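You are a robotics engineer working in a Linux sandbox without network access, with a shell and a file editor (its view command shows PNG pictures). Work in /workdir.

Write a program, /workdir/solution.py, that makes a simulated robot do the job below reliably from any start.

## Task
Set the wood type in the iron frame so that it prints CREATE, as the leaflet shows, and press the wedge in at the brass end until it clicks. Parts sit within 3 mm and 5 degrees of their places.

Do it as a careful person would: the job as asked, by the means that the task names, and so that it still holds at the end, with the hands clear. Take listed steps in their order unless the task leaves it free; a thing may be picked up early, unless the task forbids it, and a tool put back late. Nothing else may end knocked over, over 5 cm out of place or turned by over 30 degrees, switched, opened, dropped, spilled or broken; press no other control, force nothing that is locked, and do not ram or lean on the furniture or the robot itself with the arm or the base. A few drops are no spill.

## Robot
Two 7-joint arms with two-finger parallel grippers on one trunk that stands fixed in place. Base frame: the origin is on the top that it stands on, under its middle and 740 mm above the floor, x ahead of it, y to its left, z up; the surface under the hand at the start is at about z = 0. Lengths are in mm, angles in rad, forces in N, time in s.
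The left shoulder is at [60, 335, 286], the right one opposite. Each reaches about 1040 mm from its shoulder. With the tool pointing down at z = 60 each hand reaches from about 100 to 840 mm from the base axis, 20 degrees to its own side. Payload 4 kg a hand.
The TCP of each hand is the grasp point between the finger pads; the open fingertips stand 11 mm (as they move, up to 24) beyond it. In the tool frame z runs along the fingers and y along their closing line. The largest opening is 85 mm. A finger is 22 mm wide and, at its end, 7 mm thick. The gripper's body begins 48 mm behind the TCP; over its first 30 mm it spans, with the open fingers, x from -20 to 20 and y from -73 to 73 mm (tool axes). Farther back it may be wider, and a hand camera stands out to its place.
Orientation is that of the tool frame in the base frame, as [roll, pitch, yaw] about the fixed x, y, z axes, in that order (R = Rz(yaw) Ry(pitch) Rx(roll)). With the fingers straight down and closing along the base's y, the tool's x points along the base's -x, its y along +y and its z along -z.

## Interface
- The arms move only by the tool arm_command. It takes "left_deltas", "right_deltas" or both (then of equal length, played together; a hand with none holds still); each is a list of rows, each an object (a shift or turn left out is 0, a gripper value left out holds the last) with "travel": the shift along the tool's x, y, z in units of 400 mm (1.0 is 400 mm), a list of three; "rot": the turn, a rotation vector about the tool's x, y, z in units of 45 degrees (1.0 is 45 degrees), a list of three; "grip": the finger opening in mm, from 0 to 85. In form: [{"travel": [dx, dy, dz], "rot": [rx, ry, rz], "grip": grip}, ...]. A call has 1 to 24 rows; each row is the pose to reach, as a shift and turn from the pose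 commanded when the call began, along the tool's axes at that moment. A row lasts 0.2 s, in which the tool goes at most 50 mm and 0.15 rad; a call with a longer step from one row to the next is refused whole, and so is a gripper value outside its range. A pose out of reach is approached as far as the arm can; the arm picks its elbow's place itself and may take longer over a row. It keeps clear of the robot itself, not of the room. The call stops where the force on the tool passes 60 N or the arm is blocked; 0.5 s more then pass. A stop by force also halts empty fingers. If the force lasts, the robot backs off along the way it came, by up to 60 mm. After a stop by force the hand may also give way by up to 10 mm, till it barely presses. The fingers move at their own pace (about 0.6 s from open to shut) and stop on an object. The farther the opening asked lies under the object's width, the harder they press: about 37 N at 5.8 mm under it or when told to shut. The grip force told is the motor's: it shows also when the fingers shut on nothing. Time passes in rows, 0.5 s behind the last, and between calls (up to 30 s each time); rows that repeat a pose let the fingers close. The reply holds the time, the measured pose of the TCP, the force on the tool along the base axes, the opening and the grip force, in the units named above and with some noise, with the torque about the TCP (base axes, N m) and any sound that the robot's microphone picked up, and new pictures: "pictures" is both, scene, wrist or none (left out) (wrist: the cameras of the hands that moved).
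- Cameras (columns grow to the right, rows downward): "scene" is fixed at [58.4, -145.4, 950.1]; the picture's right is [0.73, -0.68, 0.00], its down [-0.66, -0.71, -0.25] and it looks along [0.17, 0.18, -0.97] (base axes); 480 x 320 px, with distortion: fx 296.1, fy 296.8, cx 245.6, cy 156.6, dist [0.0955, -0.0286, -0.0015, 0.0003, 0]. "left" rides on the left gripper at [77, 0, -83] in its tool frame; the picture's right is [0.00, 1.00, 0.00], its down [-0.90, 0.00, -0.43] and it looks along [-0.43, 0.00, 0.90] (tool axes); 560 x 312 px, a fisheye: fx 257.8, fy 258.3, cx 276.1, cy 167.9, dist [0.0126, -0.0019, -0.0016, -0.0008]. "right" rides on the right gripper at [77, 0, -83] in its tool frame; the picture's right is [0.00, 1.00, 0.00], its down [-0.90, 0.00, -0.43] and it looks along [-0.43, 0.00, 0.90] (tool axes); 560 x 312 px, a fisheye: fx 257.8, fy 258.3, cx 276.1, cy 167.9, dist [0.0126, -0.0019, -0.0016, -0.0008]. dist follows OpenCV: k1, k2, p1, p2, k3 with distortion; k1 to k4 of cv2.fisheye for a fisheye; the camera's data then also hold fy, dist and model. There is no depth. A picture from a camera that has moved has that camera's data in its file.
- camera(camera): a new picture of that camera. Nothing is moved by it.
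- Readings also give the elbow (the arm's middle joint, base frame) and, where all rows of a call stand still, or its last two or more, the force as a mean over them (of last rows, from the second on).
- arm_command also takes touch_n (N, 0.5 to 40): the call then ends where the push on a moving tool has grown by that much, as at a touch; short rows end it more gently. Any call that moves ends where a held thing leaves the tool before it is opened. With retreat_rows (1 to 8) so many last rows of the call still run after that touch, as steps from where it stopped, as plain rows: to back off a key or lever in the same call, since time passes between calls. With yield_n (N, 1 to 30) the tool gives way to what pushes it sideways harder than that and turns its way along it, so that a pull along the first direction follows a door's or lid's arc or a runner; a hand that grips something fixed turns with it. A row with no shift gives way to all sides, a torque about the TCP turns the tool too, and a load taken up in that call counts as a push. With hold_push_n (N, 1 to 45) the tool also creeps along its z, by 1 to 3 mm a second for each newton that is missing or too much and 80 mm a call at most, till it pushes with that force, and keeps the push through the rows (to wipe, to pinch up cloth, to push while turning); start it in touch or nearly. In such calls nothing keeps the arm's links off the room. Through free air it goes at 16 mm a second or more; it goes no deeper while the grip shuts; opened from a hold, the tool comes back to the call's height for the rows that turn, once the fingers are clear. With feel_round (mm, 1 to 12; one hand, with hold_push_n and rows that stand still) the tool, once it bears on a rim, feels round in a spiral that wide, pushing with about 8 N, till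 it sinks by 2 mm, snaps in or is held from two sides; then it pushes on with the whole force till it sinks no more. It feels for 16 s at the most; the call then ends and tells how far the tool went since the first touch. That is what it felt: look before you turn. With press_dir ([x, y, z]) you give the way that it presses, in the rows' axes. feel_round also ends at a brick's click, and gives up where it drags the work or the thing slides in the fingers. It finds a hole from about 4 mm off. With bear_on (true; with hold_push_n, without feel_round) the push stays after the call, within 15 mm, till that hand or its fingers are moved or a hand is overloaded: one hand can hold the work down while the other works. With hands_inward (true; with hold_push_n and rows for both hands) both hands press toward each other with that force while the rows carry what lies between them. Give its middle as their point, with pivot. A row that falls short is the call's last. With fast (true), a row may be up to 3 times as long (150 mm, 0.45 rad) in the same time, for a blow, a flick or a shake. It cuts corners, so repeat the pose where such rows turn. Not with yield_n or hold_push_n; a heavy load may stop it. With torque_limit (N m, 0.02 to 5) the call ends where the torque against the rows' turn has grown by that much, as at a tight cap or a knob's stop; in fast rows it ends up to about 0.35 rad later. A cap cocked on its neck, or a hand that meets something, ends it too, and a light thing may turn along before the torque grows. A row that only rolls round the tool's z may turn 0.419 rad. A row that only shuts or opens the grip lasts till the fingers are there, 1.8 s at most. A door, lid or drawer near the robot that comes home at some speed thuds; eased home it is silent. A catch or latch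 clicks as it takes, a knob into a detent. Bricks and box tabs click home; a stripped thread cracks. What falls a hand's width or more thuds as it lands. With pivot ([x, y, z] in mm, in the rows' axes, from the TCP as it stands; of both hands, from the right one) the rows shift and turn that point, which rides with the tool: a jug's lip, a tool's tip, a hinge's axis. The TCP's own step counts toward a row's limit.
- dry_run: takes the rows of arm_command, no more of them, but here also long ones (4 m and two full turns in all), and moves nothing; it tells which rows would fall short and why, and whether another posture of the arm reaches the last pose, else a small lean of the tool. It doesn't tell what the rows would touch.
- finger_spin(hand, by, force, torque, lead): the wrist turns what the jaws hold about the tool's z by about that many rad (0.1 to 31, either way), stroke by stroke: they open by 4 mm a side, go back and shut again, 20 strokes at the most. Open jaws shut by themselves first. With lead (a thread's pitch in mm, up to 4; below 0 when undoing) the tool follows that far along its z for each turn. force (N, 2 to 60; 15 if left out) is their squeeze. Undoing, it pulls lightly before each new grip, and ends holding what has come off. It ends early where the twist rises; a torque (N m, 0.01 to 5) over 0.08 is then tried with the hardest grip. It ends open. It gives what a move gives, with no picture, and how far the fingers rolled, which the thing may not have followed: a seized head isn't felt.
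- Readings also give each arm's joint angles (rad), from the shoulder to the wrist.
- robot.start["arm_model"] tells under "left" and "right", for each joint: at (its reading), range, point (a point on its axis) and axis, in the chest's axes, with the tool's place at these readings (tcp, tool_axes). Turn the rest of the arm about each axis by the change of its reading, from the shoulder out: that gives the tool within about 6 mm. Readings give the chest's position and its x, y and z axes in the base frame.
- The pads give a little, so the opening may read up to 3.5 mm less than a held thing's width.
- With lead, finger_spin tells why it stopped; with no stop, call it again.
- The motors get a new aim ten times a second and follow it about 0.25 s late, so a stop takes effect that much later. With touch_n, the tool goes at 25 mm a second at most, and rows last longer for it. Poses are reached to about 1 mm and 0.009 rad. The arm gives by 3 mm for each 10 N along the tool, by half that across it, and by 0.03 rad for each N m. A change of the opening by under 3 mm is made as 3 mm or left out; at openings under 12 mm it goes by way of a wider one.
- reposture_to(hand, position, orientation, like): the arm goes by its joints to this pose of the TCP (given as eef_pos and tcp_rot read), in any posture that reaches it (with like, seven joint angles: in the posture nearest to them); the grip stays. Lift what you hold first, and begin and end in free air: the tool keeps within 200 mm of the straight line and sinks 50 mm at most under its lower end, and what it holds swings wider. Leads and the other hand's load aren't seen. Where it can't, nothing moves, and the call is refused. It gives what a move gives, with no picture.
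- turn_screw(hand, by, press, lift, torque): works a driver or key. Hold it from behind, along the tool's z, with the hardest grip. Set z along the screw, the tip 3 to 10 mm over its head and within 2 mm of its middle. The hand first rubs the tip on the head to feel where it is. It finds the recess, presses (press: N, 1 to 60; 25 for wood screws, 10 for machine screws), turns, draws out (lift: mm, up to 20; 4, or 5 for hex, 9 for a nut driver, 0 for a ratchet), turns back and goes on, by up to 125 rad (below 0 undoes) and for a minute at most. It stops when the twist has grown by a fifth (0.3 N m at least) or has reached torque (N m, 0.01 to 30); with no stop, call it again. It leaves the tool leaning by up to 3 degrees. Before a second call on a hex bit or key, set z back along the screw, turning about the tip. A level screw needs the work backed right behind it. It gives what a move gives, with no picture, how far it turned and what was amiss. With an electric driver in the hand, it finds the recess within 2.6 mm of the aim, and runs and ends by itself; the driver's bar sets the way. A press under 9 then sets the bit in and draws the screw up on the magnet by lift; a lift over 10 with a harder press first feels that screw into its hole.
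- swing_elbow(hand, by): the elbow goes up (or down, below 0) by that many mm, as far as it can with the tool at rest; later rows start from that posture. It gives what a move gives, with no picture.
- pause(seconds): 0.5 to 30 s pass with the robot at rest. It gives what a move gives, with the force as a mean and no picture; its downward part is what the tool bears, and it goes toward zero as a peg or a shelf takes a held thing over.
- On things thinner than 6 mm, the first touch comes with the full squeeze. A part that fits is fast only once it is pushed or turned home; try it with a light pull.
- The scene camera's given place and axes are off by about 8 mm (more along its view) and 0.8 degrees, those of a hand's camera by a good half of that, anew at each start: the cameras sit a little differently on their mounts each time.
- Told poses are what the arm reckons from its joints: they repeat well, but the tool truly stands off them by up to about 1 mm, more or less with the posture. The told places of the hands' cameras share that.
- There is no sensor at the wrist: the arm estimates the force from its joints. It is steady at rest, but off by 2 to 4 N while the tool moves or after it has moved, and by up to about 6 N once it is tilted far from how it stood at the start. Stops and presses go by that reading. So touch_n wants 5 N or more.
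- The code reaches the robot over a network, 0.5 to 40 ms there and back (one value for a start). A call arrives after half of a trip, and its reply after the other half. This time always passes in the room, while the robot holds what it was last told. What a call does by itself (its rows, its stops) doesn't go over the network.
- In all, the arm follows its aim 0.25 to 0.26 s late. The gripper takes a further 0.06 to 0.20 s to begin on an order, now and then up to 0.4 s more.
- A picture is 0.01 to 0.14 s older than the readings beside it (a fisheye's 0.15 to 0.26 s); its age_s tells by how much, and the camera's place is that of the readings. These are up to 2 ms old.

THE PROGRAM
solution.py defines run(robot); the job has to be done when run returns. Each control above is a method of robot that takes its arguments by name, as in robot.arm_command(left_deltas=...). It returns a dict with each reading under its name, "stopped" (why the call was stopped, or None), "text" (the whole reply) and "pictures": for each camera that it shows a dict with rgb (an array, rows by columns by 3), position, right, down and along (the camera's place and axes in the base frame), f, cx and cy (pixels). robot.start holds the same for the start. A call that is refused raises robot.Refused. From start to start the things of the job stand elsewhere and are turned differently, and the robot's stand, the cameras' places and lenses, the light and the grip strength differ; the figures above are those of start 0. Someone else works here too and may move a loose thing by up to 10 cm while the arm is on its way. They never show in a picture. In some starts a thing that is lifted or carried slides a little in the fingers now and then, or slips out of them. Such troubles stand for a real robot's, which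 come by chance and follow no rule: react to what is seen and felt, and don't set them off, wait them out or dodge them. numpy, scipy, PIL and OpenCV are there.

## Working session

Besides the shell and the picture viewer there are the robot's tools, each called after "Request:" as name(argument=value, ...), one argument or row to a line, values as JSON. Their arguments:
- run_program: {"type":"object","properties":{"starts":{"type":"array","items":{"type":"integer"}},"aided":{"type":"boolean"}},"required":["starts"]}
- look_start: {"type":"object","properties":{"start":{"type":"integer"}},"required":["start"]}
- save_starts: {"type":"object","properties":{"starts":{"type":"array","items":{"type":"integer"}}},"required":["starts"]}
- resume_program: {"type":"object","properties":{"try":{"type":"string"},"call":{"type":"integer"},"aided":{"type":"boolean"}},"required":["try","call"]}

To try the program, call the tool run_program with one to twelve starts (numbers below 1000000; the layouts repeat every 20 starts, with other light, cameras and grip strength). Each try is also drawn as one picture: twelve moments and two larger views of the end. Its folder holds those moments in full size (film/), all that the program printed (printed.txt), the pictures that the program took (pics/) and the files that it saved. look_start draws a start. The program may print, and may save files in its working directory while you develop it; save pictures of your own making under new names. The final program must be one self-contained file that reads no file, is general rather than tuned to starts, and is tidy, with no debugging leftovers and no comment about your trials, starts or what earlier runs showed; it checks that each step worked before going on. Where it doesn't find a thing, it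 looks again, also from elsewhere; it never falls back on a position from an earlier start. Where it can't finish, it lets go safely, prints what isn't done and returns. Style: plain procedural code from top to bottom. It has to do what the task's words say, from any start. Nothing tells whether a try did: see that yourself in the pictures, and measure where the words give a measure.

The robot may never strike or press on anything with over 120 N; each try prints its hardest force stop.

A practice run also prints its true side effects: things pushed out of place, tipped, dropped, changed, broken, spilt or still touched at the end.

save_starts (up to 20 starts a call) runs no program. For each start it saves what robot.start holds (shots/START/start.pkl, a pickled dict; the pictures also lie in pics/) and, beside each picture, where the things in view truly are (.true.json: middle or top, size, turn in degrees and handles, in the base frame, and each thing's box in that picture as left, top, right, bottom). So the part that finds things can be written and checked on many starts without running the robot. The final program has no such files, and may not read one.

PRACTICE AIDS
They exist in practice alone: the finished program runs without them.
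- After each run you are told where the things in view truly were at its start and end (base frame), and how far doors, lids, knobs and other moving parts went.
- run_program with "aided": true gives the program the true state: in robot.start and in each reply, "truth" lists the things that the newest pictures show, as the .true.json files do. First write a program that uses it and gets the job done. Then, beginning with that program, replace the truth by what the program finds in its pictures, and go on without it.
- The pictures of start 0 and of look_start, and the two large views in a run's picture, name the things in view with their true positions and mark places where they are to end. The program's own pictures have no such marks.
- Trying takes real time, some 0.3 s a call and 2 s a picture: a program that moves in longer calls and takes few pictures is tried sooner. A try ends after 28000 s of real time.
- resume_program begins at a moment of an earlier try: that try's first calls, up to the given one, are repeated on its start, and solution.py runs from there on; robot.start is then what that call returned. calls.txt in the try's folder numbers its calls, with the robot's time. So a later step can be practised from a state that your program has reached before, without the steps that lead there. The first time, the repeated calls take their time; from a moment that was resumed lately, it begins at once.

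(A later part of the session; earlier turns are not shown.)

Request:
run_program(
  starts=[0,5],
  aided=true,
)

```text
start 0: the program ran to its end; ended at 3738 s after 2817 calls; force stops 0; side effects: none; picture: runs/011_start0/film.png
truly, at the start (base frame, mm): iron type frame middle [239.0, -23.0, 9.0], turned -20.0 degrees; letter c block middle [223.0, -156.0, 17.0], turned -87.0 degrees; letter r block middle [320.0, 230.0, 17.0], turned -96.0 degrees; letter e block middle [233.0, 295.0, 17.0], turned 4.0 degrees; letter a block middle [240.0, 223.0, 17.0], turned -82.0 degrees; letter t block middle [301.0, -163.0, 17.0], turned 79.0 degrees; letter e block middle [221.0, -228.0, 17.0], turned -105.0 degrees; flower block middle [315.0, 302.0, 17.0], turned -71.0 degrees; red wedge middle [299.0, -235.0, 16.0], turned -85.0 degrees; word stamp leaflet middle [549.0, -75.0, 133.0], turned -95.0 degrees; wedge tray middle [279.0, -229.0, 6.0], turned -93.0 degrees; letter n block middle [215.0, -298.0, 17.0], turned -84.0 degrees; letter tray middle [295.0, 299.0, 6.0], turned -86.0 degrees; letter k block middle [234.0, 365.0, 17.0], turned -93.0 degrees
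truly, at the end (base frame, mm): iron type frame middle [239.0, -23.0, 9.0], turned -20.0 degrees; letter c block middle [312.0, -50.0, 20.0], turned -20.0 degrees; letter r block middle [330.0, 50.0, 12.0], turned 55.0 degrees; letter e block middle [233.0, 295.0, 17.0], turned 4.0 degrees; letter a block middle [240.0, 223.0, 17.0], turned -82.0 degrees; letter t block middle [301.0, -163.0, 17.0], turned 79.0 degrees; letter e block middle [221.0, -228.0, 17.0], turned -105.0 degrees; flower block middle [315.0, 302.0, 17.0], turned -71.0 degrees; red wedge middle [299.0, -235.0, 16.0], turned -85.0 degrees; pink t-shirt middle [265.0, 557.0, 22.0], its own corners (two of the hem, then the upper outer ends) [[288.0, 507.0, 3.0], [259.0, 561.0, 2.0], [327.0, 590.0, 1.0], [150.0, 513.0, 2.0]], the middle of its top edge [230.0, 602.0, 2.0], 22% lying open; letter k block middle [234.0, 365.0, 17.0], turned -93.0 degrees
 80° s0.89) wedge(298.9 -235.0 16.5 0°)
  find_parts stray(331.9 53.6 10.5 0°)
  search None
    swing l [85.1, 142.0, 661.1] -> [123.0, 186.2, 676.1] [0.1 0.  0. ]
    swing l [40.9, 413.1, 697.9] -> [45.2, 387.0, 703.0] [ 0.1 -0.3 -0.2]
    swing l [108.1, 159.9, 668.0] -> [123.9, 179.0, 673.1] [ 0.2 -0.1  0. ]
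  examine R(330.3 52.4 12.4 -124° m0.81) face[-0. -0. -1.]
  plan_moving right [330.3  52.4   9.9  -2.2   0. ] -> [330.   50.    8.2  -2.2   0. ] gap 48
     fit pick R [ 0.5 -0. ] -0.5° m0.82
  pick [330.6  52.8   9.9  -2.2   0. ]
    >#2798 put_down r the force on the tool changed by as much as was as  [330.2, 48.5, 33.2] [-1.8, -1.0, 0.3] 
  find_parts stray(328.2 50.7 10.5 0°)
    swing r [110.0, -111.9, 642.1] -> [120.9, -121.9, 646.3] [0.1 0.  0.1]
    swing r [120.9, -121.9, 646.3] -> [140.0, -138.0, 652.0] [-0.2 -0.2 -0.2]
     fit check_line frame [-0.   0.2] 0.0° m0.83
  line C+0
  advance True
Not done: not set: R, E, A, T, E, flower, wedge.
pictures 363 cpu 520 widest elbow {'left': 523.0, 'right': 457.9}
..........................................................................................................................................................................................................................................................................................................................................................................................................................................................................................................................................................................................................................................................................................................................................................................................................................................................................................................................................................................................................................................................................................................................................................................................................................................................................................................................................................................................................................................................................................................

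start 5: the program ran to its end; ended at 583 s after 441 calls; force stops 0; side effects: none; picture: runs/011_start5/film.png
truly, at the start (base frame, mm): iron type frame middle [307.0, 49.0, 9.0], turned 138.0 degrees; letter c block middle [287.0, -153.0, 17.0], turned -92.0 degrees; letter r block middle [351.0, 277.0, 17.0], turned -106.0 degrees; letter e block middle [277.0, 355.0, 17.0], turned -6.0 degrees; letter a block middle [271.0, 284.0, 17.0], turned -92.0 degrees; letter t block middle [364.0, -166.0, 17.0], turned 74.0 degrees; letter e block middle [279.0, -225.0, 17.0], turned -110.0 degrees; flower block middle [359.0, 348.0, 17.0], turned -81.0 degrees; red wedge middle [356.0, -238.0, 16.0], turned -90.0 degrees; wedge tray middle [337.0, -231.0, 6.0], turned -98.0 degrees; word stamp leaflet middle [611.0, 103.0, 133.0], turned -90.0 degrees; letter n block middle [267.0, -294.0, 17.0], turned -89.0 degrees; letter tray middle [339.0, 349.0, 6.0], turned -96.0 degrees; letter k block middle [291.0, 424.0, 17.0], turned -103.0 degrees
truly, at the end (base frame, mm): iron type frame middle [307.0, 49.0, 9.0], turned 138.0 degrees; letter c block middle [249.0, 102.0, 20.0], turned 138.0 degrees; letter r block middle [268.0, 85.0, 20.0], turned 138.0 degrees; letter e block middle [340.0, 19.0, 20.0], turned 138.0 degrees; letter a block middle [304.0, 52.0, 20.0], turned 138.0 degrees; letter t block middle [323.0, 35.0, 20.0], turned 138.0 degrees; letter e block middle [285.0, 68.0, 20.0], turned 138.0 degrees; flower block middle [355.0, 5.0, 20.0], turned 138.0 degrees; red wedge middle [369.0, -7.0, 19.0], turned 137.0 degrees; letter k block middle [291.0, 424.0, 17.0], turned -103.0 degrees; pink t-shirt middle [315.0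, 607.0, 22.0], its own corners (two of the hem, then the upper outer ends) [[338.0, 556.0, 3.0], [309.0, 611.0, 2.0], [377.0, 639.0, 1.0], [200.0, 563.0, 2.0]], the middle of its top edge [280.0, 652.0, 2.0], 22% lying open; letter tray middle [339.0, 349.0, 6.0], turned -96.0 degrees
ks 2
    swing l [137.9, -2.0, 533.1] -> [170.0, 19.1, 547.2] [-0.3  0.2 -0.1]
  examine wedge(355.2 -236.9 15.3 90° m0.76) face[0. 0. 1.]
    dry: r row 7, 8, 9, 12, 13, 14 (row 7: joint 6, 7 at its end (1 is at the shoulder); short by 1.0 mm and 0.768 rad; a
  plan_setting left [ 355.2 -230.4   14.     1.6    0. ] -> [371.7  -9.6  16.   -0.7  -0. ] gap 47
     fit pick wedge [-0.7 -0.2] 0.2° m0.72
  pick [ 355.  -229.7   14.     1.6    0. ]
     fit seat wedge [ 1.  -0.6] 0.0° m0.53
     fit seat frame [-0.  -0.2] 0.0° m0.97
    >#417 seat l the force on the tool changed by as much as was as  [372.0, -10.2, 54.7] [4.0, -5.1, 0.2] 
  seat True
     fit check_line frame [-0.1  0.1] 0.0° m0.89
  line C+0 R+0 E-1 A+0 T-1 E-1 f-1 w-0
  advance True
    >#430 press_wedge l None snap [371.8, -9.7, 52.2] [-3.7, 1.8, 25.0] 25
  press_wedge True
     fit check_line frame [ 0.  -0.3] 0.1° m0.83
  line C-0 R-0 E-1 A+0 T-1 E-1 f-1 w-0
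CREATE is set and the wedge has clicked.
pictures 56 cpu 52 widest elbow {'left': 443.1, 'right': 452.9}
..........................................................................................................................................................................................................................................................................................................................................................................................................................................................................................................................................................................................................................................................................................................................................................................................................................................................................................................................................................................................................................................................................................................................................................................................................................................................................................................................................................................................................................................................................................................
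```

```bash
cd /workdir && ls && wc -l p*.py shim.py && cat p1_core.py
```

```text
colstat.py
dev.py
gather.py
lib0.py
mk.sh
mont.py
p1_core.py
p2_find.py
p3_motion.py
p4_job.py
pics
proto.py
runs
shim.py
shots
solution.py
start0
t1.py
t10.py
t11.py
t12.py
t2.py
t3.py
t4.py
t5.py
t6.py
t7.py
t8.py
t9.py
tmp
vis.py
  259 p1_core.py
  240 p2_find.py
  227 p3_motion.py
  435 p4_job.py
  134 proto.py
   56 shim.py
 1351 total
"""Sets the wood type CREATE in the iron frame and presses the wedge home.

Lengths are in mm and angles in rad. The frame's own x runs from its brass end to its iron end; a block's
own x runs along the line of type and its y towards the top of its letter.
"""
import contextlib
import functools
import itertools
import math

import cv2
import numpy as np
from scipy.spatial.transform import Rotation

PI = math.pi
UP = np.array([0.0, 0.0, 1.0])
SIDE = {'left': 1, 'right': -1}
OTHER = {'left': 'right', 'right': 'left'}

# The parts.
LINE = ['C', 'R', 'E', 'A', 'T', 'E', 'flower', 'wedge']
SIZE = {'C': (24, 32, 21), 'R': (26, 32, 21), 'E': (22, 32, 21), 'A': (27, 32, 21), 'T': (24, 32, 21),
        'N': (29, 32, 21), 'K': (28, 32, 21), 'flower': (20, 32, 21), 'wedge': (14, 31, 21),
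        'stray': (30, 30, 24), 'frame': (198, 50, 18), 'tray': (241, 241, 11)}
TRAY_FLOOR = 6.0
POCKET_FLOOR = 8.0
POCKET_END = 91.0
RIM = 18.0

# The robot: shoulders, and how far the fingertips lie beyond the TCP and the wrist behind it.
SHOULDER = {'left': np.array([60.0, 335.0, 286.0]), 'right': np.array([60.0, -335.0, 286.0])}
TIP = 23.3
WRIST = 309.5

# What is known during a run.
readings, aims, offsets, mounts, table_colours, scene = {}, {}, {}, {}, {}, {}
parked, sounds = set(), []


# ---------------------------------------------------------------- geometry

def wrap(angle):
    return (angle + PI) % (2 * PI) - PI


def turn(vector):
    return cv2.Rodrigues(np.asarray(vector, float))[0]


def heading(yaw):
    return np.array([math.cos(yaw), math.sin(yaw), 0.0])


def make_body(name, pos, rot):
    return {'name': name, 'size': np.array(SIZE[name], float), 'pos': np.array(pos, float), 'rot': rot}


def yaw_of(body):
    return math.atan2(body['rot'][1, 0], body['rot'][0, 0])


def to_base(body, points):
    return body['pos'] + np.asarray(points, float) @ body['rot'].T


def to_own(body, points):
    return (np.asarray(points, float) - body['pos']) @ body['rot']


def relative_to(carrier, body):
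    return dict(body, pos=to_own(carrier, body['pos']), rot=carrier['rot'].T @ body['rot'])


def carried_by(carrier, body):
    return dict(body, pos=to_base(carrier, body['pos']), rot=carrier['rot'] @ body['rot'])


def turned_round(body):
    return dict(body, rot=turn(UP * PI) @ body['rot'])


def corners_of(body):
    return to_base(body, np.array(list(itertools.product((-0.5, 0.5), repeat=3))) * body['size'])


def top_of(body):
    return corners_of(body)[:, 2].max()


# ---------------------------------------------------------------- pictures

def make_view(hand, picture, tool, opening):
    rgb = picture['rgb'].astype(np.float32)
    view = {key: picture[key] for key in ('f', 'fy', 'cx', 'cy', 'dist')}
    view.update(hand=hand, tool=tool, opening=opening, told=picture['position'] + offsets[hand],
                axes=np.array([picture['right'], picture['down'], picture['along']], float))
    if hand not in table_colours:
        table_colours[hand] = table_colour(rgb)
    view['rgb'] = cv2.GaussianBlur(rgb / table_colours[hand], (0, 0), 0.6)
    return view


def table_colour(rgb):
    """The colour of the wooden top: what is both bright and warm in a picture from high up."""
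    pixels = cv2.GaussianBlur(rgb, (0, 0), 2)[:200, 80:-80].reshape(-1, 3) + 1
    pixels = pixels[pixels[:, 1] > np.percentile(pixels[:, 1], 45)]
    warm = pixels[:, 0] / pixels[:, 2]
    return np.median(pixels[warm > np.percentile(warm, 40)], axis=0).astype(np.float32)


def brightness(rgb):
    return rgb @ np.array([0.3, 0.6, 0.1], np.float32)


def warmth(rgb):
    """About 0 on the top, 0.3 on the type's wood and -0.3 on grey things."""
    return np.log((rgb[..., 0] + 0.03) / (rgb[..., 2] + 0.03))


def redness(rgb):
    return np.log((rgb[..., 0] + 0.03) / (rgb[..., 1] + 0.03))


def eye_of(view):
    return view['told'] + mounts[view['hand']][:3] @ view['axes']


def project(view, points):
    mount = mounts[view['hand']]
    seen = ((points - view['told']) @ view['axes'].T - mount[:3]) @ turn(mount[3:])
    radius = np.hypot(seen[..., 0], seen[..., 1]) + 1e-9
    angle = np.arctan2(radius, seen[..., 2])
    scale = angle * np.polyval([*view['dist'][3::-1], 1.0], angle ** 2) / radius
    return np.stack([view['cx'] + view['f'] * seen[..., 0] * scale,
                     view['cy'] + view['fy'] * seen[..., 1] * scale], axis=-1)


def colours_at(view, pixels):
    pixels = pixels.astype(np.float32)
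    return cv2.remap(view['rgb'], pixels[..., 0], pixels[..., 1], cv2.INTER_LINEAR, borderMode=cv2.BORDER_REPLICATE)


def in_sight(view, points, blockers=()):
    """Which points lie within the picture and behind neither the fingers nor the given bodies."""
    height, width = view['rgb'].shape[:2]
    pixels = project(view, points)
    clear = (pixels[..., 1] > 2) & (pixels[..., 1] < height - 3) & (pixels[..., 0] > 2) & (pixels[..., 0] < width - 3)
    clear &= np.hypot(pixels[..., 0] - view['cx'], pixels[..., 1] - view['cy']) < 272
    eye = to_own(view['tool'], eye_of(view))
    rays = to_own(view['tool'], points) - eye
    tip = np.interp(view['opening'], [0, 32, 50, 85], [TIP + 0.6, TIP, TIP - 2.3, 11])
    for x in (12, 6, 0, -6, -12):
        share = (x - eye[0]) / np.minimum(rays[..., 0], -1e-6)
        aside = np.abs(eye[1] + share * rays[..., 1]) - view['opening'] / 2
        back = tip - eye[2] - share * rays[..., 2]
        clear &= ~((share < 1) & (back > -2) & (aside > -1 - 2 * (back > 30)) & (aside < 12 + 6 * np.maximum(back - 20, 0)))
    for body in blockers:
        eye = to_own(body, eye_of(view))
        rays = to_own(body, points) - eye + 1e-9
        low, high = (-body['size'] / 2 - 1.5 - eye) / rays, (body['size'] / 2 + 1.5 - eye) / rays
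        enter, leave = np.minimum(low, high).max(-1), np.maximum(low, high).min(-1)
        clear &= ~((enter < leave) & (enter < 1) & (leave > 0))
    return clear


def level_grid(middle, half, pitch):
    """Points of a level plane: columns go along x and rows along y."""
    xs, ys = (np.arange(-(h // pitch), h // pitch + 1) * pitch for h in half)
    x, y = np.meshgrid(xs, ys)
    return np.stack([x, y, np.zeros(x.shape)], axis=-1) + middle


# ---------------------------------------------------------------- fitting a box to its edges

def box_edges(body, eye):
    """Points on the edges that face the eye, each edge's direction, and whether it is part of the outline."""
    half, eye = body['size'] / 2, to_own(body, eye)
    points, ways, outline = [], [], []
    for axis, sign_a, sign_b in itertools.product(range(3), (-1, 1), (-1, 1)):
        a, b = (axis + 1) % 3, (axis + 2) % 3
        facing = [(sign * eye[k] - half[k]) / np.linalg.norm(eye) for sign, k in ((sign_a, a), (sign_b, b))]
        if max(facing) <= 0 or (min(facing) > 0 and (min(facing) < 0.15 or body['name'] == 'frame')):
            continue
        count = int(min(2 * half[axis] / 2, 40))
        edge = np.zeros((count, 3))
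        edge[:, axis] = np.linspace(1.5 - half[axis], half[axis] - 1.5, count)
        edge[:, a], edge[:, b] = sign_a * half[a], sign_b * half[b]
        points.append(edge)
        ways.append(np.tile(np.eye(3)[axis], (count, 1)))
        outline.append(np.full(count, min(facing) <= 0))
    return np.vstack(points), np.vstack(ways), np.concatenate(outline)


def match_edges(view, body, reach, blockers):
    """Looks across each visible edge point for the step in colour that the body should make there."""
    own, ways, outline = box_edges(body, eye_of(view))
    keep = in_sight(view, to_base(body, own), blockers)
    own, ways, outline = own[keep], ways[keep], outline[keep]
    if not len(own):
        return own, np.zeros((0, 2)), np.zeros((0, 2)), 0
    pixels = project(view, to_base(body, own))
    along = project(view, to_base(body, own + 0.1 * ways)) - pixels
    along /= np.linalg.norm(along, axis=1, keepdims=True) + 1e-9
    normals = along[:, ::-1] * [1, -1]
    normals *= np.sign(np.sum(normals * (pixels - project(view, to_base(body, own * np.abs(ways)))), axis=1))[:, None]
    steps = np.arange(-reach - 2.5, reach + 2.6, 0.5)
    lines = pixels[:, None] + steps[None, :, None] * normals[:, None]
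    profile = sum(colours_at(view, lines + shift * along[:, None]) for shift in (-1, 0, 1)) / 3
    inside, outside = profile[:, :-8], profile[:, 8:]
    slope = np.linalg.norm(profile[:, 5:-3] - profile[:, 3:-5], axis=-1) / (brightness(profile[:, 4:-4]) + 1)
    if body['name'] == 'frame':
        brass = (own[:, :1] < -90) & (np.abs(own[:, 1:2]) < 19)
        fitting = np.where(brass, (warmth(inside) > warmth(outside) + 0.2) & (warmth(outside) > -0.12),
                           brightness(outside) > 1.2 * brightness(inside))
    else:
        tint = redness if body['name'] == 'wedge' else warmth
        fitting = np.where(outline[:, None], tint(inside) > tint(outside) + 0.07,
                           np.minimum(tint(inside), tint(outside)) > 0.1)
    left, middle, right = slope[:, :-2], slope[:, 1:-1], slope[:, 2:]
    peaks = (middle >= left) & (middle > right) & (middle > 0.012) & fitting[:, 1:-1]
    score = peaks * np.sqrt(middle) * np.exp(-(steps[5:-5] / reach) ** 2)
    rows = np.flatnonzero(score.max(axis=1) > 0)
    best = score.argmax(axis=1)[rows]
    left, middle, right = left[rows, best], middle[rows, best], right[rows, best]
    offset = steps[5:-5][best] + 0.25 * (right - left) / (2 * middle - left - right)
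    return own[rows], pixels[rows] + offset[:, None] * normals[rows], normals[rows], len(own)


def fit_body(body, views, doubt, reaches, axes=np.eye(3), blockers=(), calibrate=False):
    """Moves the body onto its edges in the views. doubt: how far it may be off, as shifts and turns along axes.

    With calibrate, the mount of the views' camera is fitted too. The result's 'match' is the share of edge
    points that agree with the pictures.
    """
    hand = views[0]['hand']
    mount = mounts[hand].copy()
    doubt = np.array([*doubt, *([6, 6, 6, 0.02, 0.02, 0.02] if calibrate else [0] * 6)], float)
    free = np.eye(12)[doubt > 0] * doubt

    def moved(x):
        change = x @ free
        mounts[hand] = mount + change[6:]
        return dict(body, pos=body['pos'] + axes @ change[:3], rot=turn(axes @ change[3:6]) @ body['rot'])

    def misses(x):
        now = moved(x)
        return np.concatenate([np.sum((project(view, to_base(now, own)) - pixels) * normals, axis=1)
                               for view, (own, pixels, normals, _) in zip(views, matches)])

    x = np.zeros(len(free))
    for reach in reaches:
        matches = [match_edges(view, moved(x), reach, blockers) for view in views]
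        for _ in range(3):
            miss = misses(x)
            slopes = np.stack([misses(x + 1e-3 * unit) - miss for unit in np.eye(len(x))], axis=1) / 1e-3
            weighted = slopes.T / (1 + (miss / (0.4 * reach)) ** 2) ** 2
            x -= np.linalg.solve(weighted @ slopes + np.eye(len(x)), weighted @ miss + x)
    agreeing = np.sum(np.exp(-(misses(x) / (0.6 * reaches[-1])) ** 2))
    return dict(moved(x), match=agreeing / max(sum(match[3] for match in matches), 20))
```

```bash
cd /workdir && cat p2_find.py
```

```text
# ---------------------------------------------------------------- finding things

# The raised faces of the type as seen from above. A character is 1 mm wide and 2 mm high.
FACE_NAMES = ['C', 'R', 'E', 'A', 'T', 'N', 'K', 'flower']
FACES = """
|   .....####.....       |         ......####...... |   .################  |          .####.           |
|  ####'' ''''#####.     |      .#####''''######'   |   ###'    ''#####'   |         .#######          |
|  ##'         '#####.   |     #####'     ######    |   ##        #####    |         ########.         |
|  ''           #######. |     #####      ######    |             #####    |        ##########         |
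|                ####### |     #####      ######    |             #####    |       .###########        |
|                ####### |     ######     ######    |      ##.  ..#####    |       #######  ###.       |
|                ####### |      '######..#######    |      ############    |      #######   '###.      |
|                ####### |        ##############    |      ##'   '#####    |     .########.######      |
|                ####### |       .#####' '######    |             #####    |     #################     |
| .#.           #######' |      ######'   ######    |  .          #####    |    #######        ###.    |
| ###          .#####'   |     ######     ######    |  ##         #####    |   .######         '###    |
| ####..    ..#####'     |   .######     .######    |  ###.     ..#####.   |  .#######         .####.  |
|  ''''#########''       |  ######'     #########   |  '#################  |  #########        ####### |
| #####################. |   .####.         ...####.   |    ######      #########.. |                    |
| ####'''########''''### |    '###        .########    |     ''###       '######    |                    |
| ###     ######     '## |     ##        .########     |        ###.      ######    |         ..         |
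| '''     ######      '' |     ##      .##########     |         '###.    ######    |     ....###....    |
|         ######         |     ##.    ############     |           '###..#######    |    ############    |
|         ######         |     ###  .#######'  ###     |           .############    |    .###########    |
|         ######         |     ###########'    ###     |          .#############    |  ################  |
|         ######         |     ##########'     ###     |         ###############    |    '###########'   |
|         ######         |     ########'       ###     |       .#######  '######    |    .###########    |
|         ######         |     #######'        ###     |      .######'    ######    |    ''''####''''    |
|         ######         |     #####'          ###     |     #######'     ######    |         ''         |
|         #######        |     ####'           ####    |   .######'      .######.   |                    |
|       ###########      |     '''           '######'  |  #######'      ########### |                    |
"""
LEGIBLE = 0.75


@functools.cache
def face_of(name):
    """A block's top, 1 on bare wood and 0 on the raised face; columns go along its x and rows along its y."""
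    bank, column = divmod(FACE_NAMES.index(name), 4)
    lines = [line.split('|')[column + 1] for line in FACES.split('\n')[1 + 13 * bank:14 + 13 * bank]]
    wood = np.array([[mark not in inked for mark in line] for line in lines for inked in ("#'", '#.')], np.float32)
    return cv2.GaussianBlur(np.pad(wood[::-1], ((3, 3), (0, 0)), constant_values=1), (0, 0), 1.0)


def wood_tone(rgb):
    return rgb[..., 0] - 0.6 * rgb[..., 2]


def disc(radius):
    return cv2.getStructuringElement(cv2.MORPH_ELLIPSE, (2 * radius + 1, 2 * radius + 1))


def plan_view(view, grid, blockers=()):
    return colours_at(view, project(view, grid)), in_sight(view, grid, blockers)


def find_box(name, grid, shade, yaws):
    """The place and turn at which an outline of this size best encloses a high shade, with a low one around it."""
    pitch = grid[0, 1, 0] - grid[0, 0, 0]
    half = np.array(SIZE[name][:2]) / 2
    kernel_grid = level_grid(0, [np.linalg.norm(half) + 20] * 2, pitch)
    best = None
    for yaw in yaws:
        beyond = (np.abs(kernel_grid @ turn(UP * yaw))[..., :2] - half).max(axis=-1)
        inside, around = (beyond > -14) & (beyond < 0), (beyond > 0) & (beyond < 14)
        scores = cv2.filter2D(shade, -1, inside / inside.sum() - around / around.sum(), borderType=cv2.BORDER_CONSTANT)
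        if best is None or scores.max() > best['score']:
            x, y, _ = grid.reshape(-1, 3)[scores.argmax()]
            best = dict(make_body(name, [x, y, SIZE[name][2] / 2], turn(UP * yaw)), score=scores.max())
    return best


def find_tray(view):
    grid = level_grid([310, 280 * np.sign(view['told'][1]), 9], (200, 260), 2.5)
    rgb, seen = plan_view(view, grid)
    tray = find_box('tray', grid, np.clip(-warmth(rgb), 0, 0.25) * seen * 4, np.radians(np.arange(-45, 45, 1.5)))
    return tray if tray['score'] > 0.4 else None


def find_leaflet(views):
    """For each y, the least x of the white leaflet's foot near it."""
    grid = level_grid([550, 0, 0], (200, 600), 4)
    white = np.zeros(grid.shape[:2], np.uint8)
    for view in views:
        rgb, seen = plan_view(view, grid)
        white |= cv2.morphologyEx(np.uint8(seen & (warmth(rgb) < -0.15) & (brightness(rgb) > 0.75)), cv2.MORPH_OPEN, disc(1))
    for tray in scene['trays']:
        white[np.abs(to_own(tray, grid)[..., :2]).max(axis=-1) < 132] = 0
    foot = np.where(white, grid[..., 0], 750).min(axis=1)
    return grid[:, 0, 1], cv2.erode(foot[:, None], np.ones((31, 1)))[:, 0]


def find_frame(view):
    """The iron frame, dark against the top; the warmer of its ends is the brass one."""
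    grid = level_grid([290, 30, RIM], (260, 280), 2.5)
    rgb, seen = plan_view(view, grid)
    seen &= grid[..., 0] < np.interp(grid[..., 1], *scene['leaflet'])
    frame = find_box('frame', grid, np.clip(0.8 - brightness(rgb), -0.1, 0.4) * seen * 2.5, np.radians(np.arange(0, 180, 2)))
    ends = [plan_view(view, to_base(frame, level_grid([x, 0, 9], (7, 12), 1))) for x in (-95, 95)]
    brass, iron = (warmth(rgb).mean(axis=0).max() for rgb, _ in ends)
    if frame['score'] < 0.3 or abs(brass - iron) < 0.15 or not all(seen.mean() > 0.9 for _, seen in ends):
        return None
    return frame if brass > iron else turned_round(frame)


def floor_under(place):
    if np.all(np.abs(to_own(scene['frame'], place)[:2]) < (POCKET_END, 18)):
        return POCKET_FLOOR
    return TRAY_FLOOR * any(np.abs(to_own(tray, place)[:2]).max() < 125 for tray in scene['trays'])


def read_block(view, place, reach, names=FACE_NAMES, yaws=np.radians(np.arange(0, 360, 5))):
    """The upright block within reach of a place whose top best shows one of the faces, with its 'score'."""
    half = 24 + reach
    tone = wood_tone(colours_at(view, project(view, level_grid(place + 11.5 * UP, (half + 8, half + 8), 1))))
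    best = {'score': -1}
    for yaw in yaws:
        matrix = cv2.getRotationMatrix2D((half + 8, half + 8), math.degrees(yaw), 1)
        matrix[:, 2] -= 8.5
        turned = cv2.warpAffine(tone, matrix, (2 * half + 2, 2 * half + 2))
        for name in names:
            width = SIZE[name][0]
            left = half + 1 - reach - (width + 1) // 2
            scores = cv2.matchTemplate(turned[9:-9, left:left + width + 2 * reach], face_of(name), cv2.TM_CCOEFF_NORMED)
            _, score, _, (column, row) = cv2.minMaxLoc(scores)
            if score > best['score']:
                shift = [left + column + width / 2 - half, row + 25 - half, 0]
                best = dict(make_body(name, place + turn(UP * yaw) @ shift, turn(UP * yaw)), score=score)
    return best


def wholly_seen(view, body, middle, half):
    return np.abs(body['pos'] - middle)[:2].max() < half - 15 and in_sight(view, corners_of(body)).all()


def find_parts(view, middle, half):
    """Brings the loose parts around a place up to date: upright type by its face, the wedge by its red, and any
    other piece of wood as a 'stray'."""
    grid, eye, frame = level_grid([*middle[:2], 20], (half, half), 1.5), eye_of(view), scene['frame']
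    brass = dict(frame, pos=to_base(frame, [-95, 0, 0]), size=np.array([10, 36, 18]))
    rgb, seen = plan_view(view, grid, [brass, *scene['line']])
    seen &= (grid[..., 0] < np.interp(grid[..., 1], *scene['leaflet']) - 5) & (np.hypot(grid[..., 0], grid[..., 1]) > 120)
    behind = grid + (grid - eye) * 8 / (eye[2] - 20)
    off_grey = np.min([(np.abs(to_own(box, behind)) - box['size'] / 2)[..., :2].max(axis=-1)
                       for box in (frame, *scene['trays'])], axis=0)
    warm = warmth(rgb)
    odd = seen & ((warm > np.where(off_grey < -7, -0.14, 0.12)) | ((off_grey > 16) & (warm < -0.14)))
    odd = cv2.morphologyEx(np.uint8(odd), cv2.MORPH_CLOSE, disc(3)) * seen
    found = []
    for _ in range(24):
        odd = cv2.morphologyEx(odd, cv2.MORPH_OPEN, disc(4))
        if not odd.any():
            break
        depth = cv2.GaussianBlur(cv2.distanceTransform(odd, cv2.DIST_L2, 3), (0, 0), 3)
        near = (np.linalg.norm(grid - grid.reshape(-1, 3)[depth.argmax()], axis=-1) < 24) & (odd > 0)
        place = grid[near].mean(axis=0)
        place += (place - eye) * (9.5 - floor_under(place)) / (eye[2] - 20)
        part = make_body('wedge', place, np.eye(3)) if np.median(redness(rgb)[near]) > 0.4 else read_block(view, place, 12)
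        if part.get('score', 1) < LEGIBLE:
            part = make_body('stray', place, np.eye(3))
        odd[near | ~in_sight(view, grid, [dict(part, size=part['size'] + 4)])] = 0
        if wholly_seen(view, part, middle, half) and (part['name'] != 'stray' or (np.median(warm[near]) > 0.08 and depth.max() > 3.3)):
            found.append(dict(part, depth=depth.max()))
    scene['parts'] = found + [part for part in scene['parts'] if not wholly_seen(view, part, middle, half - 5)
                              and all(np.linalg.norm(part['pos'] - new['pos']) > 20 for new in found)]
    return found


def fit_lying(name, place, views, lifts):
    """Fits a part that may lie on any of its faces, or lean on something or lie on it, higher by one of the lifts."""
    tilts = [np.zeros(3)] + [0.45 * heading(k * PI / 3) for k in range(6)]
    fits = []
    for lift, rest, tilt, yaw in itertools.product(lifts, np.eye(3) * PI / 2, tilts, np.arange(6) * PI / 6):
        rot = turn(tilt) @ turn(UP * yaw) @ turn(rest)
        body = make_body(name, [*place[:2], floor_under(place) + lift + np.abs(rot[2]) @ SIZE[name] / 2], rot)
        fits.append(fit_body(body, views, [6, 6, 5, 0.2, 0.2, 0.3], [12, 7, 4]))
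    fits = [fit_body(fit, views, [3, 3, 3, 0.1, 0.1, 0.1], [4, 3, 2, 2]) for fit in sorted(fits, key=lambda fit: -fit['match'])[:8]]
    return max(fits, key=lambda fit: fit['match'])


def read_together(place, views):
    """The block whose face several views agree on, at whatever height it stands."""
    best, most = None, 1.2
    for height in np.arange(10.5, 46, 3):
        reads = [read_block(view, np.array([*place[:2], height]), 14) for view in views]
        reads = [read for read in reads if read['score'] > LEGIBLE - 0.1 and all(
            read['name'] != seated['name'] or np.linalg.norm(read['pos'] - seated['pos']) > 8 for seated in scene['line'])]
        for read in reads:
            alike = [other for other in reads if other['name'] == read['name'] and np.linalg.norm(other['pos'] - read['pos']) < 7]
            middle = np.mean([other['pos'] for other in alike], axis=0)
            agreement = sum(other['score'] * math.exp(-np.sum((other['pos'] - middle) ** 2) / 40) for other in alike)
            if agreement > most:
                best, most = dict(read, pos=middle), agreement
    return best


def ink_on(view, body, normal):
    """The share of one side of a block that is dark with its raised face, as far as the view shows that side."""
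    across = np.eye(3)[normal == 0] * body['size']
    points = to_base(body, normal * (body['size'] / 2 + 0.5) + level_grid(0, (0.33, 0.33), 0.03)[..., :2] @ across)
    ray = eye_of(view) - points.mean(axis=(0, 1))
    rgb, seen = plan_view(view, points, scene['line'])
    if ray @ body['rot'] @ normal < 0.25 * np.linalg.norm(ray) or seen.mean() < 0.6:
        return 0.0
    return np.mean(warmth(rgb[seen]) < 0)


def place_frame(frame):
    scene['line'] = [carried_by(frame, relative_to(scene['frame'], part)) for part in scene['line']]
    scene['frame'] = frame


def slot_of(index):
    """Where along the frame a part of the line sits when the line is closed up."""
    return POCKET_END - sum(SIZE[name][0] + 0.1 for name in LINE[:index]) - SIZE[LINE[index]][0] / 2


def seated_at(name, along):
    return carried_by(scene['frame'], make_body(name, [along, 0, POCKET_FLOOR + 10.5 - RIM / 2], np.eye(3)))


def read_line(view):
    """The parts that stand in their places in the frame, counted from the iron end up to the first that doesn't."""
    line = []
    for index, name in enumerate(LINE):
        part = seated_at(name, slot_of(index))
        if name == 'wedge':
            rgb, _ = plan_view(view, to_base(part, level_grid([-1, 0, 11], (4, 12), 1)))
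            good = np.mean(redness(rgb) > 0.3) > 0.9
        else:
            read = read_block(view, part['pos'], 6, [name], yaw_of(part) + np.radians([-3, 0, 3]))
            along, aside, _ = to_own(part, read['pos'])
            good = read['score'] > LEGIBLE and -3.5 < along < 2.5 and abs(aside) < 2.5
            part = seated_at(name, slot_of(index) + along)
        if not good:
            break
        line.append(part)
    return line
```

```bash
cd /workdir && cat p3_motion.py
```

```text
# ---------------------------------------------------------------- moving the arms
# A stance is [x, y, z, yaw, lean]: the place of the fingertips, the heading that the hand's camera looks in
# (counted on through full turns), and the lean about the closing line (above 0 the camera rises).

def note(reply):
    readings.update({key: value for key, value in reply.items() if key.startswith(('left_', 'right_'))})
    return reply


def opening(hand):
    return readings[hand + '_grip_width']


def tool_now(hand):
    return {'pos': readings[hand + '_eef_pos'] + offsets[hand],
            'rot': Rotation.from_euler('xyz', readings[hand + '_tcp_rot']).as_matrix()}


def tool_at(stance):
    rot = turn(UP * stance[3]) @ turn([0, stance[4] + PI, 0])
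    return {'pos': stance[:3] - TIP * rot[:, 2], 'rot': rot}


def stance_of(tool, near_yaw):
    yaw = math.atan2(-tool['rot'][0, 1], tool['rot'][1, 1])
    lean = math.atan2(-tool['rot'][:, 2] @ heading(yaw), -tool['rot'][2, 2])
    return np.array([*to_base(tool, [0, 0, TIP]), near_yaw + wrap(yaw - near_yaw), lean])


def stance_holding(held, body, near_yaw):
    """The stance in which what is held (told in the tool's axes) stands like the body."""
    rot = body['rot'] @ held['rot'].T
    return stance_of({'pos': body['pos'] - rot @ held['pos'], 'rot': rot}, near_yaw)


def at_height(stance, height):
    return np.array([*stance[:2], height, *stance[3:]])


def aim_at_reading(hand, near_yaw):
    aims[hand] = dict(tool_now(hand), yaw=stance_of(tool_now(hand), near_yaw)[3], count=1)


def stance_now(hand):
    return stance_of(aims[hand], aims[hand]['yaw'])


def bearing(hand, place):
    return math.atan2(place[1] - SHOULDER[hand][1], place[0] - SHOULDER[hand][0])


def stances_along(hand, way, step, swing):
    stances = [stance_now(hand)]
    for goal in way:
        start, change = stances[-1], goal - stances[-1]
        count = math.ceil(max(np.linalg.norm(change[:3]) / step + TIP * abs(change[4]) / step,
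                              np.linalg.norm(change[3:]) / swing, 1))
        stances += [start + change * (i + 1) / count for i in range(count)]
    return stances[1:]


def rows_for(hand, stances):
    aim = aims[hand]
    return [{'travel': (to_own(aim, tool['pos']) / 400).tolist(),
             'rot': (Rotation.from_matrix(aim['rot'].T @ tool['rot']).as_rotvec() / (PI / 4)).tolist()}
            for tool in map(tool_at, stances)]


def lift_elbow(robot, hand):
    """An elbow that has swung aside stays so, and would sweep the room: this takes it back up."""
    aside = heading(bearing(hand, to_base(tool_now(hand), [0, 0, -WRIST])) + PI / 2)
    if abs((readings[hand + '_elbow'] - SHOULDER[hand]) @ aside) > 70:
        with contextlib.suppress(robot.Refused):
            note(robot.swing_elbow(hand=hand, by=250))


def move(robot, hand, goal, step=40.0, grip=None, **options):
    """Moves in a straight line to a stance and tells whether the hand got there.

    Rows count from the commanded pose, which isn't told: it is reckoned here and trimmed by the readings.
    """
    stances = stances_along(hand, [np.array(goal, float)], step, 0.13)
    far = np.linalg.norm((goal - stance_now(hand))[:2]) > 50
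    while stances:
        if far:
            lift_elbow(robot, hand)
        count = sum(abs(bearing(hand, stance) - bearing(hand, stances[0])) < 0.4 for stance in stances[:24])
        part, stances = stances[:count], stances[count:]
        rows = [row if grip is None else dict(row, grip=float(grip)) for row in rows_for(hand, part)]
        reply = note(robot.arm_command(**{hand + '_deltas': rows}, **options))
        sounds.append(str(reply.get('heard') or ''))
        asked, now = tool_at(part[-1]), tool_now(hand)
        shift, twist = now['pos'] - asked['pos'], Rotation.from_matrix(now['rot'] @ asked['rot'].T).as_rotvec()
        if reply['stopped'] or np.linalg.norm(shift) > 4 or np.linalg.norm(twist) > 0.04:
            aim_at_reading(hand, part[len(part) // 2][3])
            return False
        count = min(aims[hand]['count'] + 1, 12)
        aims[hand] = {'pos': asked['pos'] + shift / count, 'rot': turn(twist / count) @ asked['rot'],
                      'yaw': part[-1][3], 'count': count}
    return True


def set_grip(robot, hand, width):
    note(robot.arm_command(**{hand + '_deltas': [{'grip': float(width)}]}))
    return opening(hand)


def rise(robot, hand, height, step=20.0):
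    for _ in range(2):
        if stance_now(hand)[2] < height - 1:
            move(robot, hand, at_height(stance_now(hand), height), step)


def look(robot, hand):
    note(robot.pause(seconds=0.5))
    picture = robot.camera(camera=hand)['pictures'][hand]
    return make_view(hand, picture, tool_now(hand), opening(hand))


def strain(hand, stance):
    """How awkward a stance is for the arm: 0 where it is at ease, and infinite out of reach."""
    wrist = to_base(tool_at(stance), [0, 0, -WRIST])
    span = np.linalg.norm(wrist - SHOULDER[hand])
    roll = SIDE[hand] * (stance[3] - bearing(hand, stance))
    if not (248 < span < 730 and -0.2 < roll < 6.5 and wrist[0] > 90):
        return math.inf
    if stance[4] > 0.5 and not (span > 370 and abs(roll - PI) < 0.5 and wrist[0] > 210):
        return math.inf
    return max(0, 270 - span, span - 690, 170 - wrist[0]) / 30 + max(0, 0.5 - roll, roll - 4.6)


@functools.cache
def hand_shape(gap):
    """Points on the fingers, their links, the gripper's body, its camera and the wrist, in the tool's axes."""
    pieces = [((-11, 0, 11), (gap / 2 + 1, gap / 2 + 7), (TIP - 10, TIP)), ((-14, 14), (gap / 2, gap / 2 + 22), (-10,)),
              ((-20, 20), (0, 25, 50, 73), (-48,)), ((-45, 45), (0, 22, 45), (-140, -110, -80)),
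              ((60, 105), (0, 30), (-70,)), ((-55, 55), (55,), (-WRIST,))]
    return np.array([[x, side * y, z] for piece in pieces for x, y, z in itertools.product(*piece) for side in (-1, 1)])


def clear_of_leaflet(stance):
    x, y, z = to_base(tool_at(stance), hand_shape(85)).T
    return bool(np.all((x < np.interp(y, *scene['leaflet']) - 12 + 0.3 * z) | (z > 300)))


def obstructed(points, part):
    """Whether any of the points lies in the top, a tray, the frame or any part but this one."""
    for body in (scene['frame'], *scene['line'], *scene['parts']):
        if body is not part and np.all(np.abs(to_own(body, points)) < body['size'] / 2 + 1.5, axis=-1).any():
            return True
    for tray in scene['trays']:
        outward = np.abs(to_own(tray, points))[:, :2].max(axis=-1)
        if np.any((outward < 129) & (points[:, 2] < np.where(outward > 116, 12.5, TRAY_FLOOR + 2))):
            return True
    return points[:, 2].min() < 2


def windings(hand, way):
    """The ways through these stances that differ by full turns of the wrist, each with its strain."""
    ways = [(0.0, [])]
    for i, stance in enumerate(way):
        longer = []
        for cost, chosen in ways:
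            last = chosen[-1] if chosen else stance_now(hand)
            yaw = last[3] + wrap(stance[3] - last[3])
            for turns in (0,) if i and abs(yaw - last[3]) < 1e-6 and np.allclose(last[:2], stance[:2], atol=50) else (0, -1, 1):
                wound = np.array([*stance[:3], yaw + 2 * PI * turns, stance[4]])
                longer.append((max(cost, strain(hand, wound)) + 0.02 * abs(turns), chosen + [wound]))
        ways = [entry for entry in longer if entry[0] < math.inf]
    return ways


def choose(robot, options, tries=14):
    """Of the options (cost, hand, way, extra), the cheapest that the arm can follow, as (hand, way, extra)."""
    ranked = sorted(((cost + more + 0.2 * (hand in parked), hand, wound, extra) for cost, hand, way, extra in options
                     for more, wound in windings(hand, way)), key=lambda option: option[0])
    for _, hand, way, extra in ranked:
        if tries == 0:
            break
        if not all(map(clear_of_leaflet, stances_along(hand, way, 40, 0.3))):
            continue
        tries -= 1
        if not park(robot, OTHER[hand]):
            continue
        lift_elbow(robot, hand)
        ladder = (stances_along(hand, way, step, step / 130) for step in (70, 100, 140, 190, 260))
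        stances = next((stances for stances in ladder if len(stances) <= 24), None)
        if stances and not robot.dry_run(**{hand + '_deltas': rows_for(hand, stances)}).get(hand + ' hand would fall short'):
            parked.discard(hand)
            return hand, way, extra
    return None


def park(robot, hand):
    """Takes the hand up and out to its own side, where the other arm can pass, and tells whether it is there."""
    if hand in parked:
        return True
    rise(robot, hand, 140)
    move(robot, hand, stance_now(hand) * [1, 1, 1, 1, 0])
    place = [350, 450 * SIDE[hand], 410]
    stance = np.array([*place, bearing(hand, place) + SIDE[hand] * PI / 2, 0])
    if not move(robot, hand, stance, step=48):
        rise(robot, hand, 250)
        tool = tool_at(stance)
        with contextlib.suppress(robot.Refused):
            note(robot.reposture_to(hand=hand, position=tool['pos'].tolist(), like=list(robot.start[hand + '_joint angles']),
                                    orientation=Rotation.from_matrix(tool['rot']).as_euler('xyz').tolist()))
            aim_at_reading(hand, stance[3])
    if np.linalg.norm(stance_now(hand)[:3] - place) < 30:
        parked.add(hand)
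    return hand in parked


def look_at(robot, place, height, yaws, hands=tuple(SIDE)):
    """A picture of a place from the fingertips' given height, in the first of the headings that is at ease."""
    back = 30 - 0.2 * height
    options = [(0.1 * rank, hand, [np.array([*(place + back * heading(yaw))[:2], height, yaw, 0])], None)
               for rank, yaw in enumerate(yaws) for hand in hands]
    chosen = choose(robot, options, tries=6)
    if chosen is None:
        return None
    hand, way, _ = chosen
    rise(robot, hand, min(height, 70))
    move(robot, hand, way[0], grip=85)
    return look(robot, hand)
```

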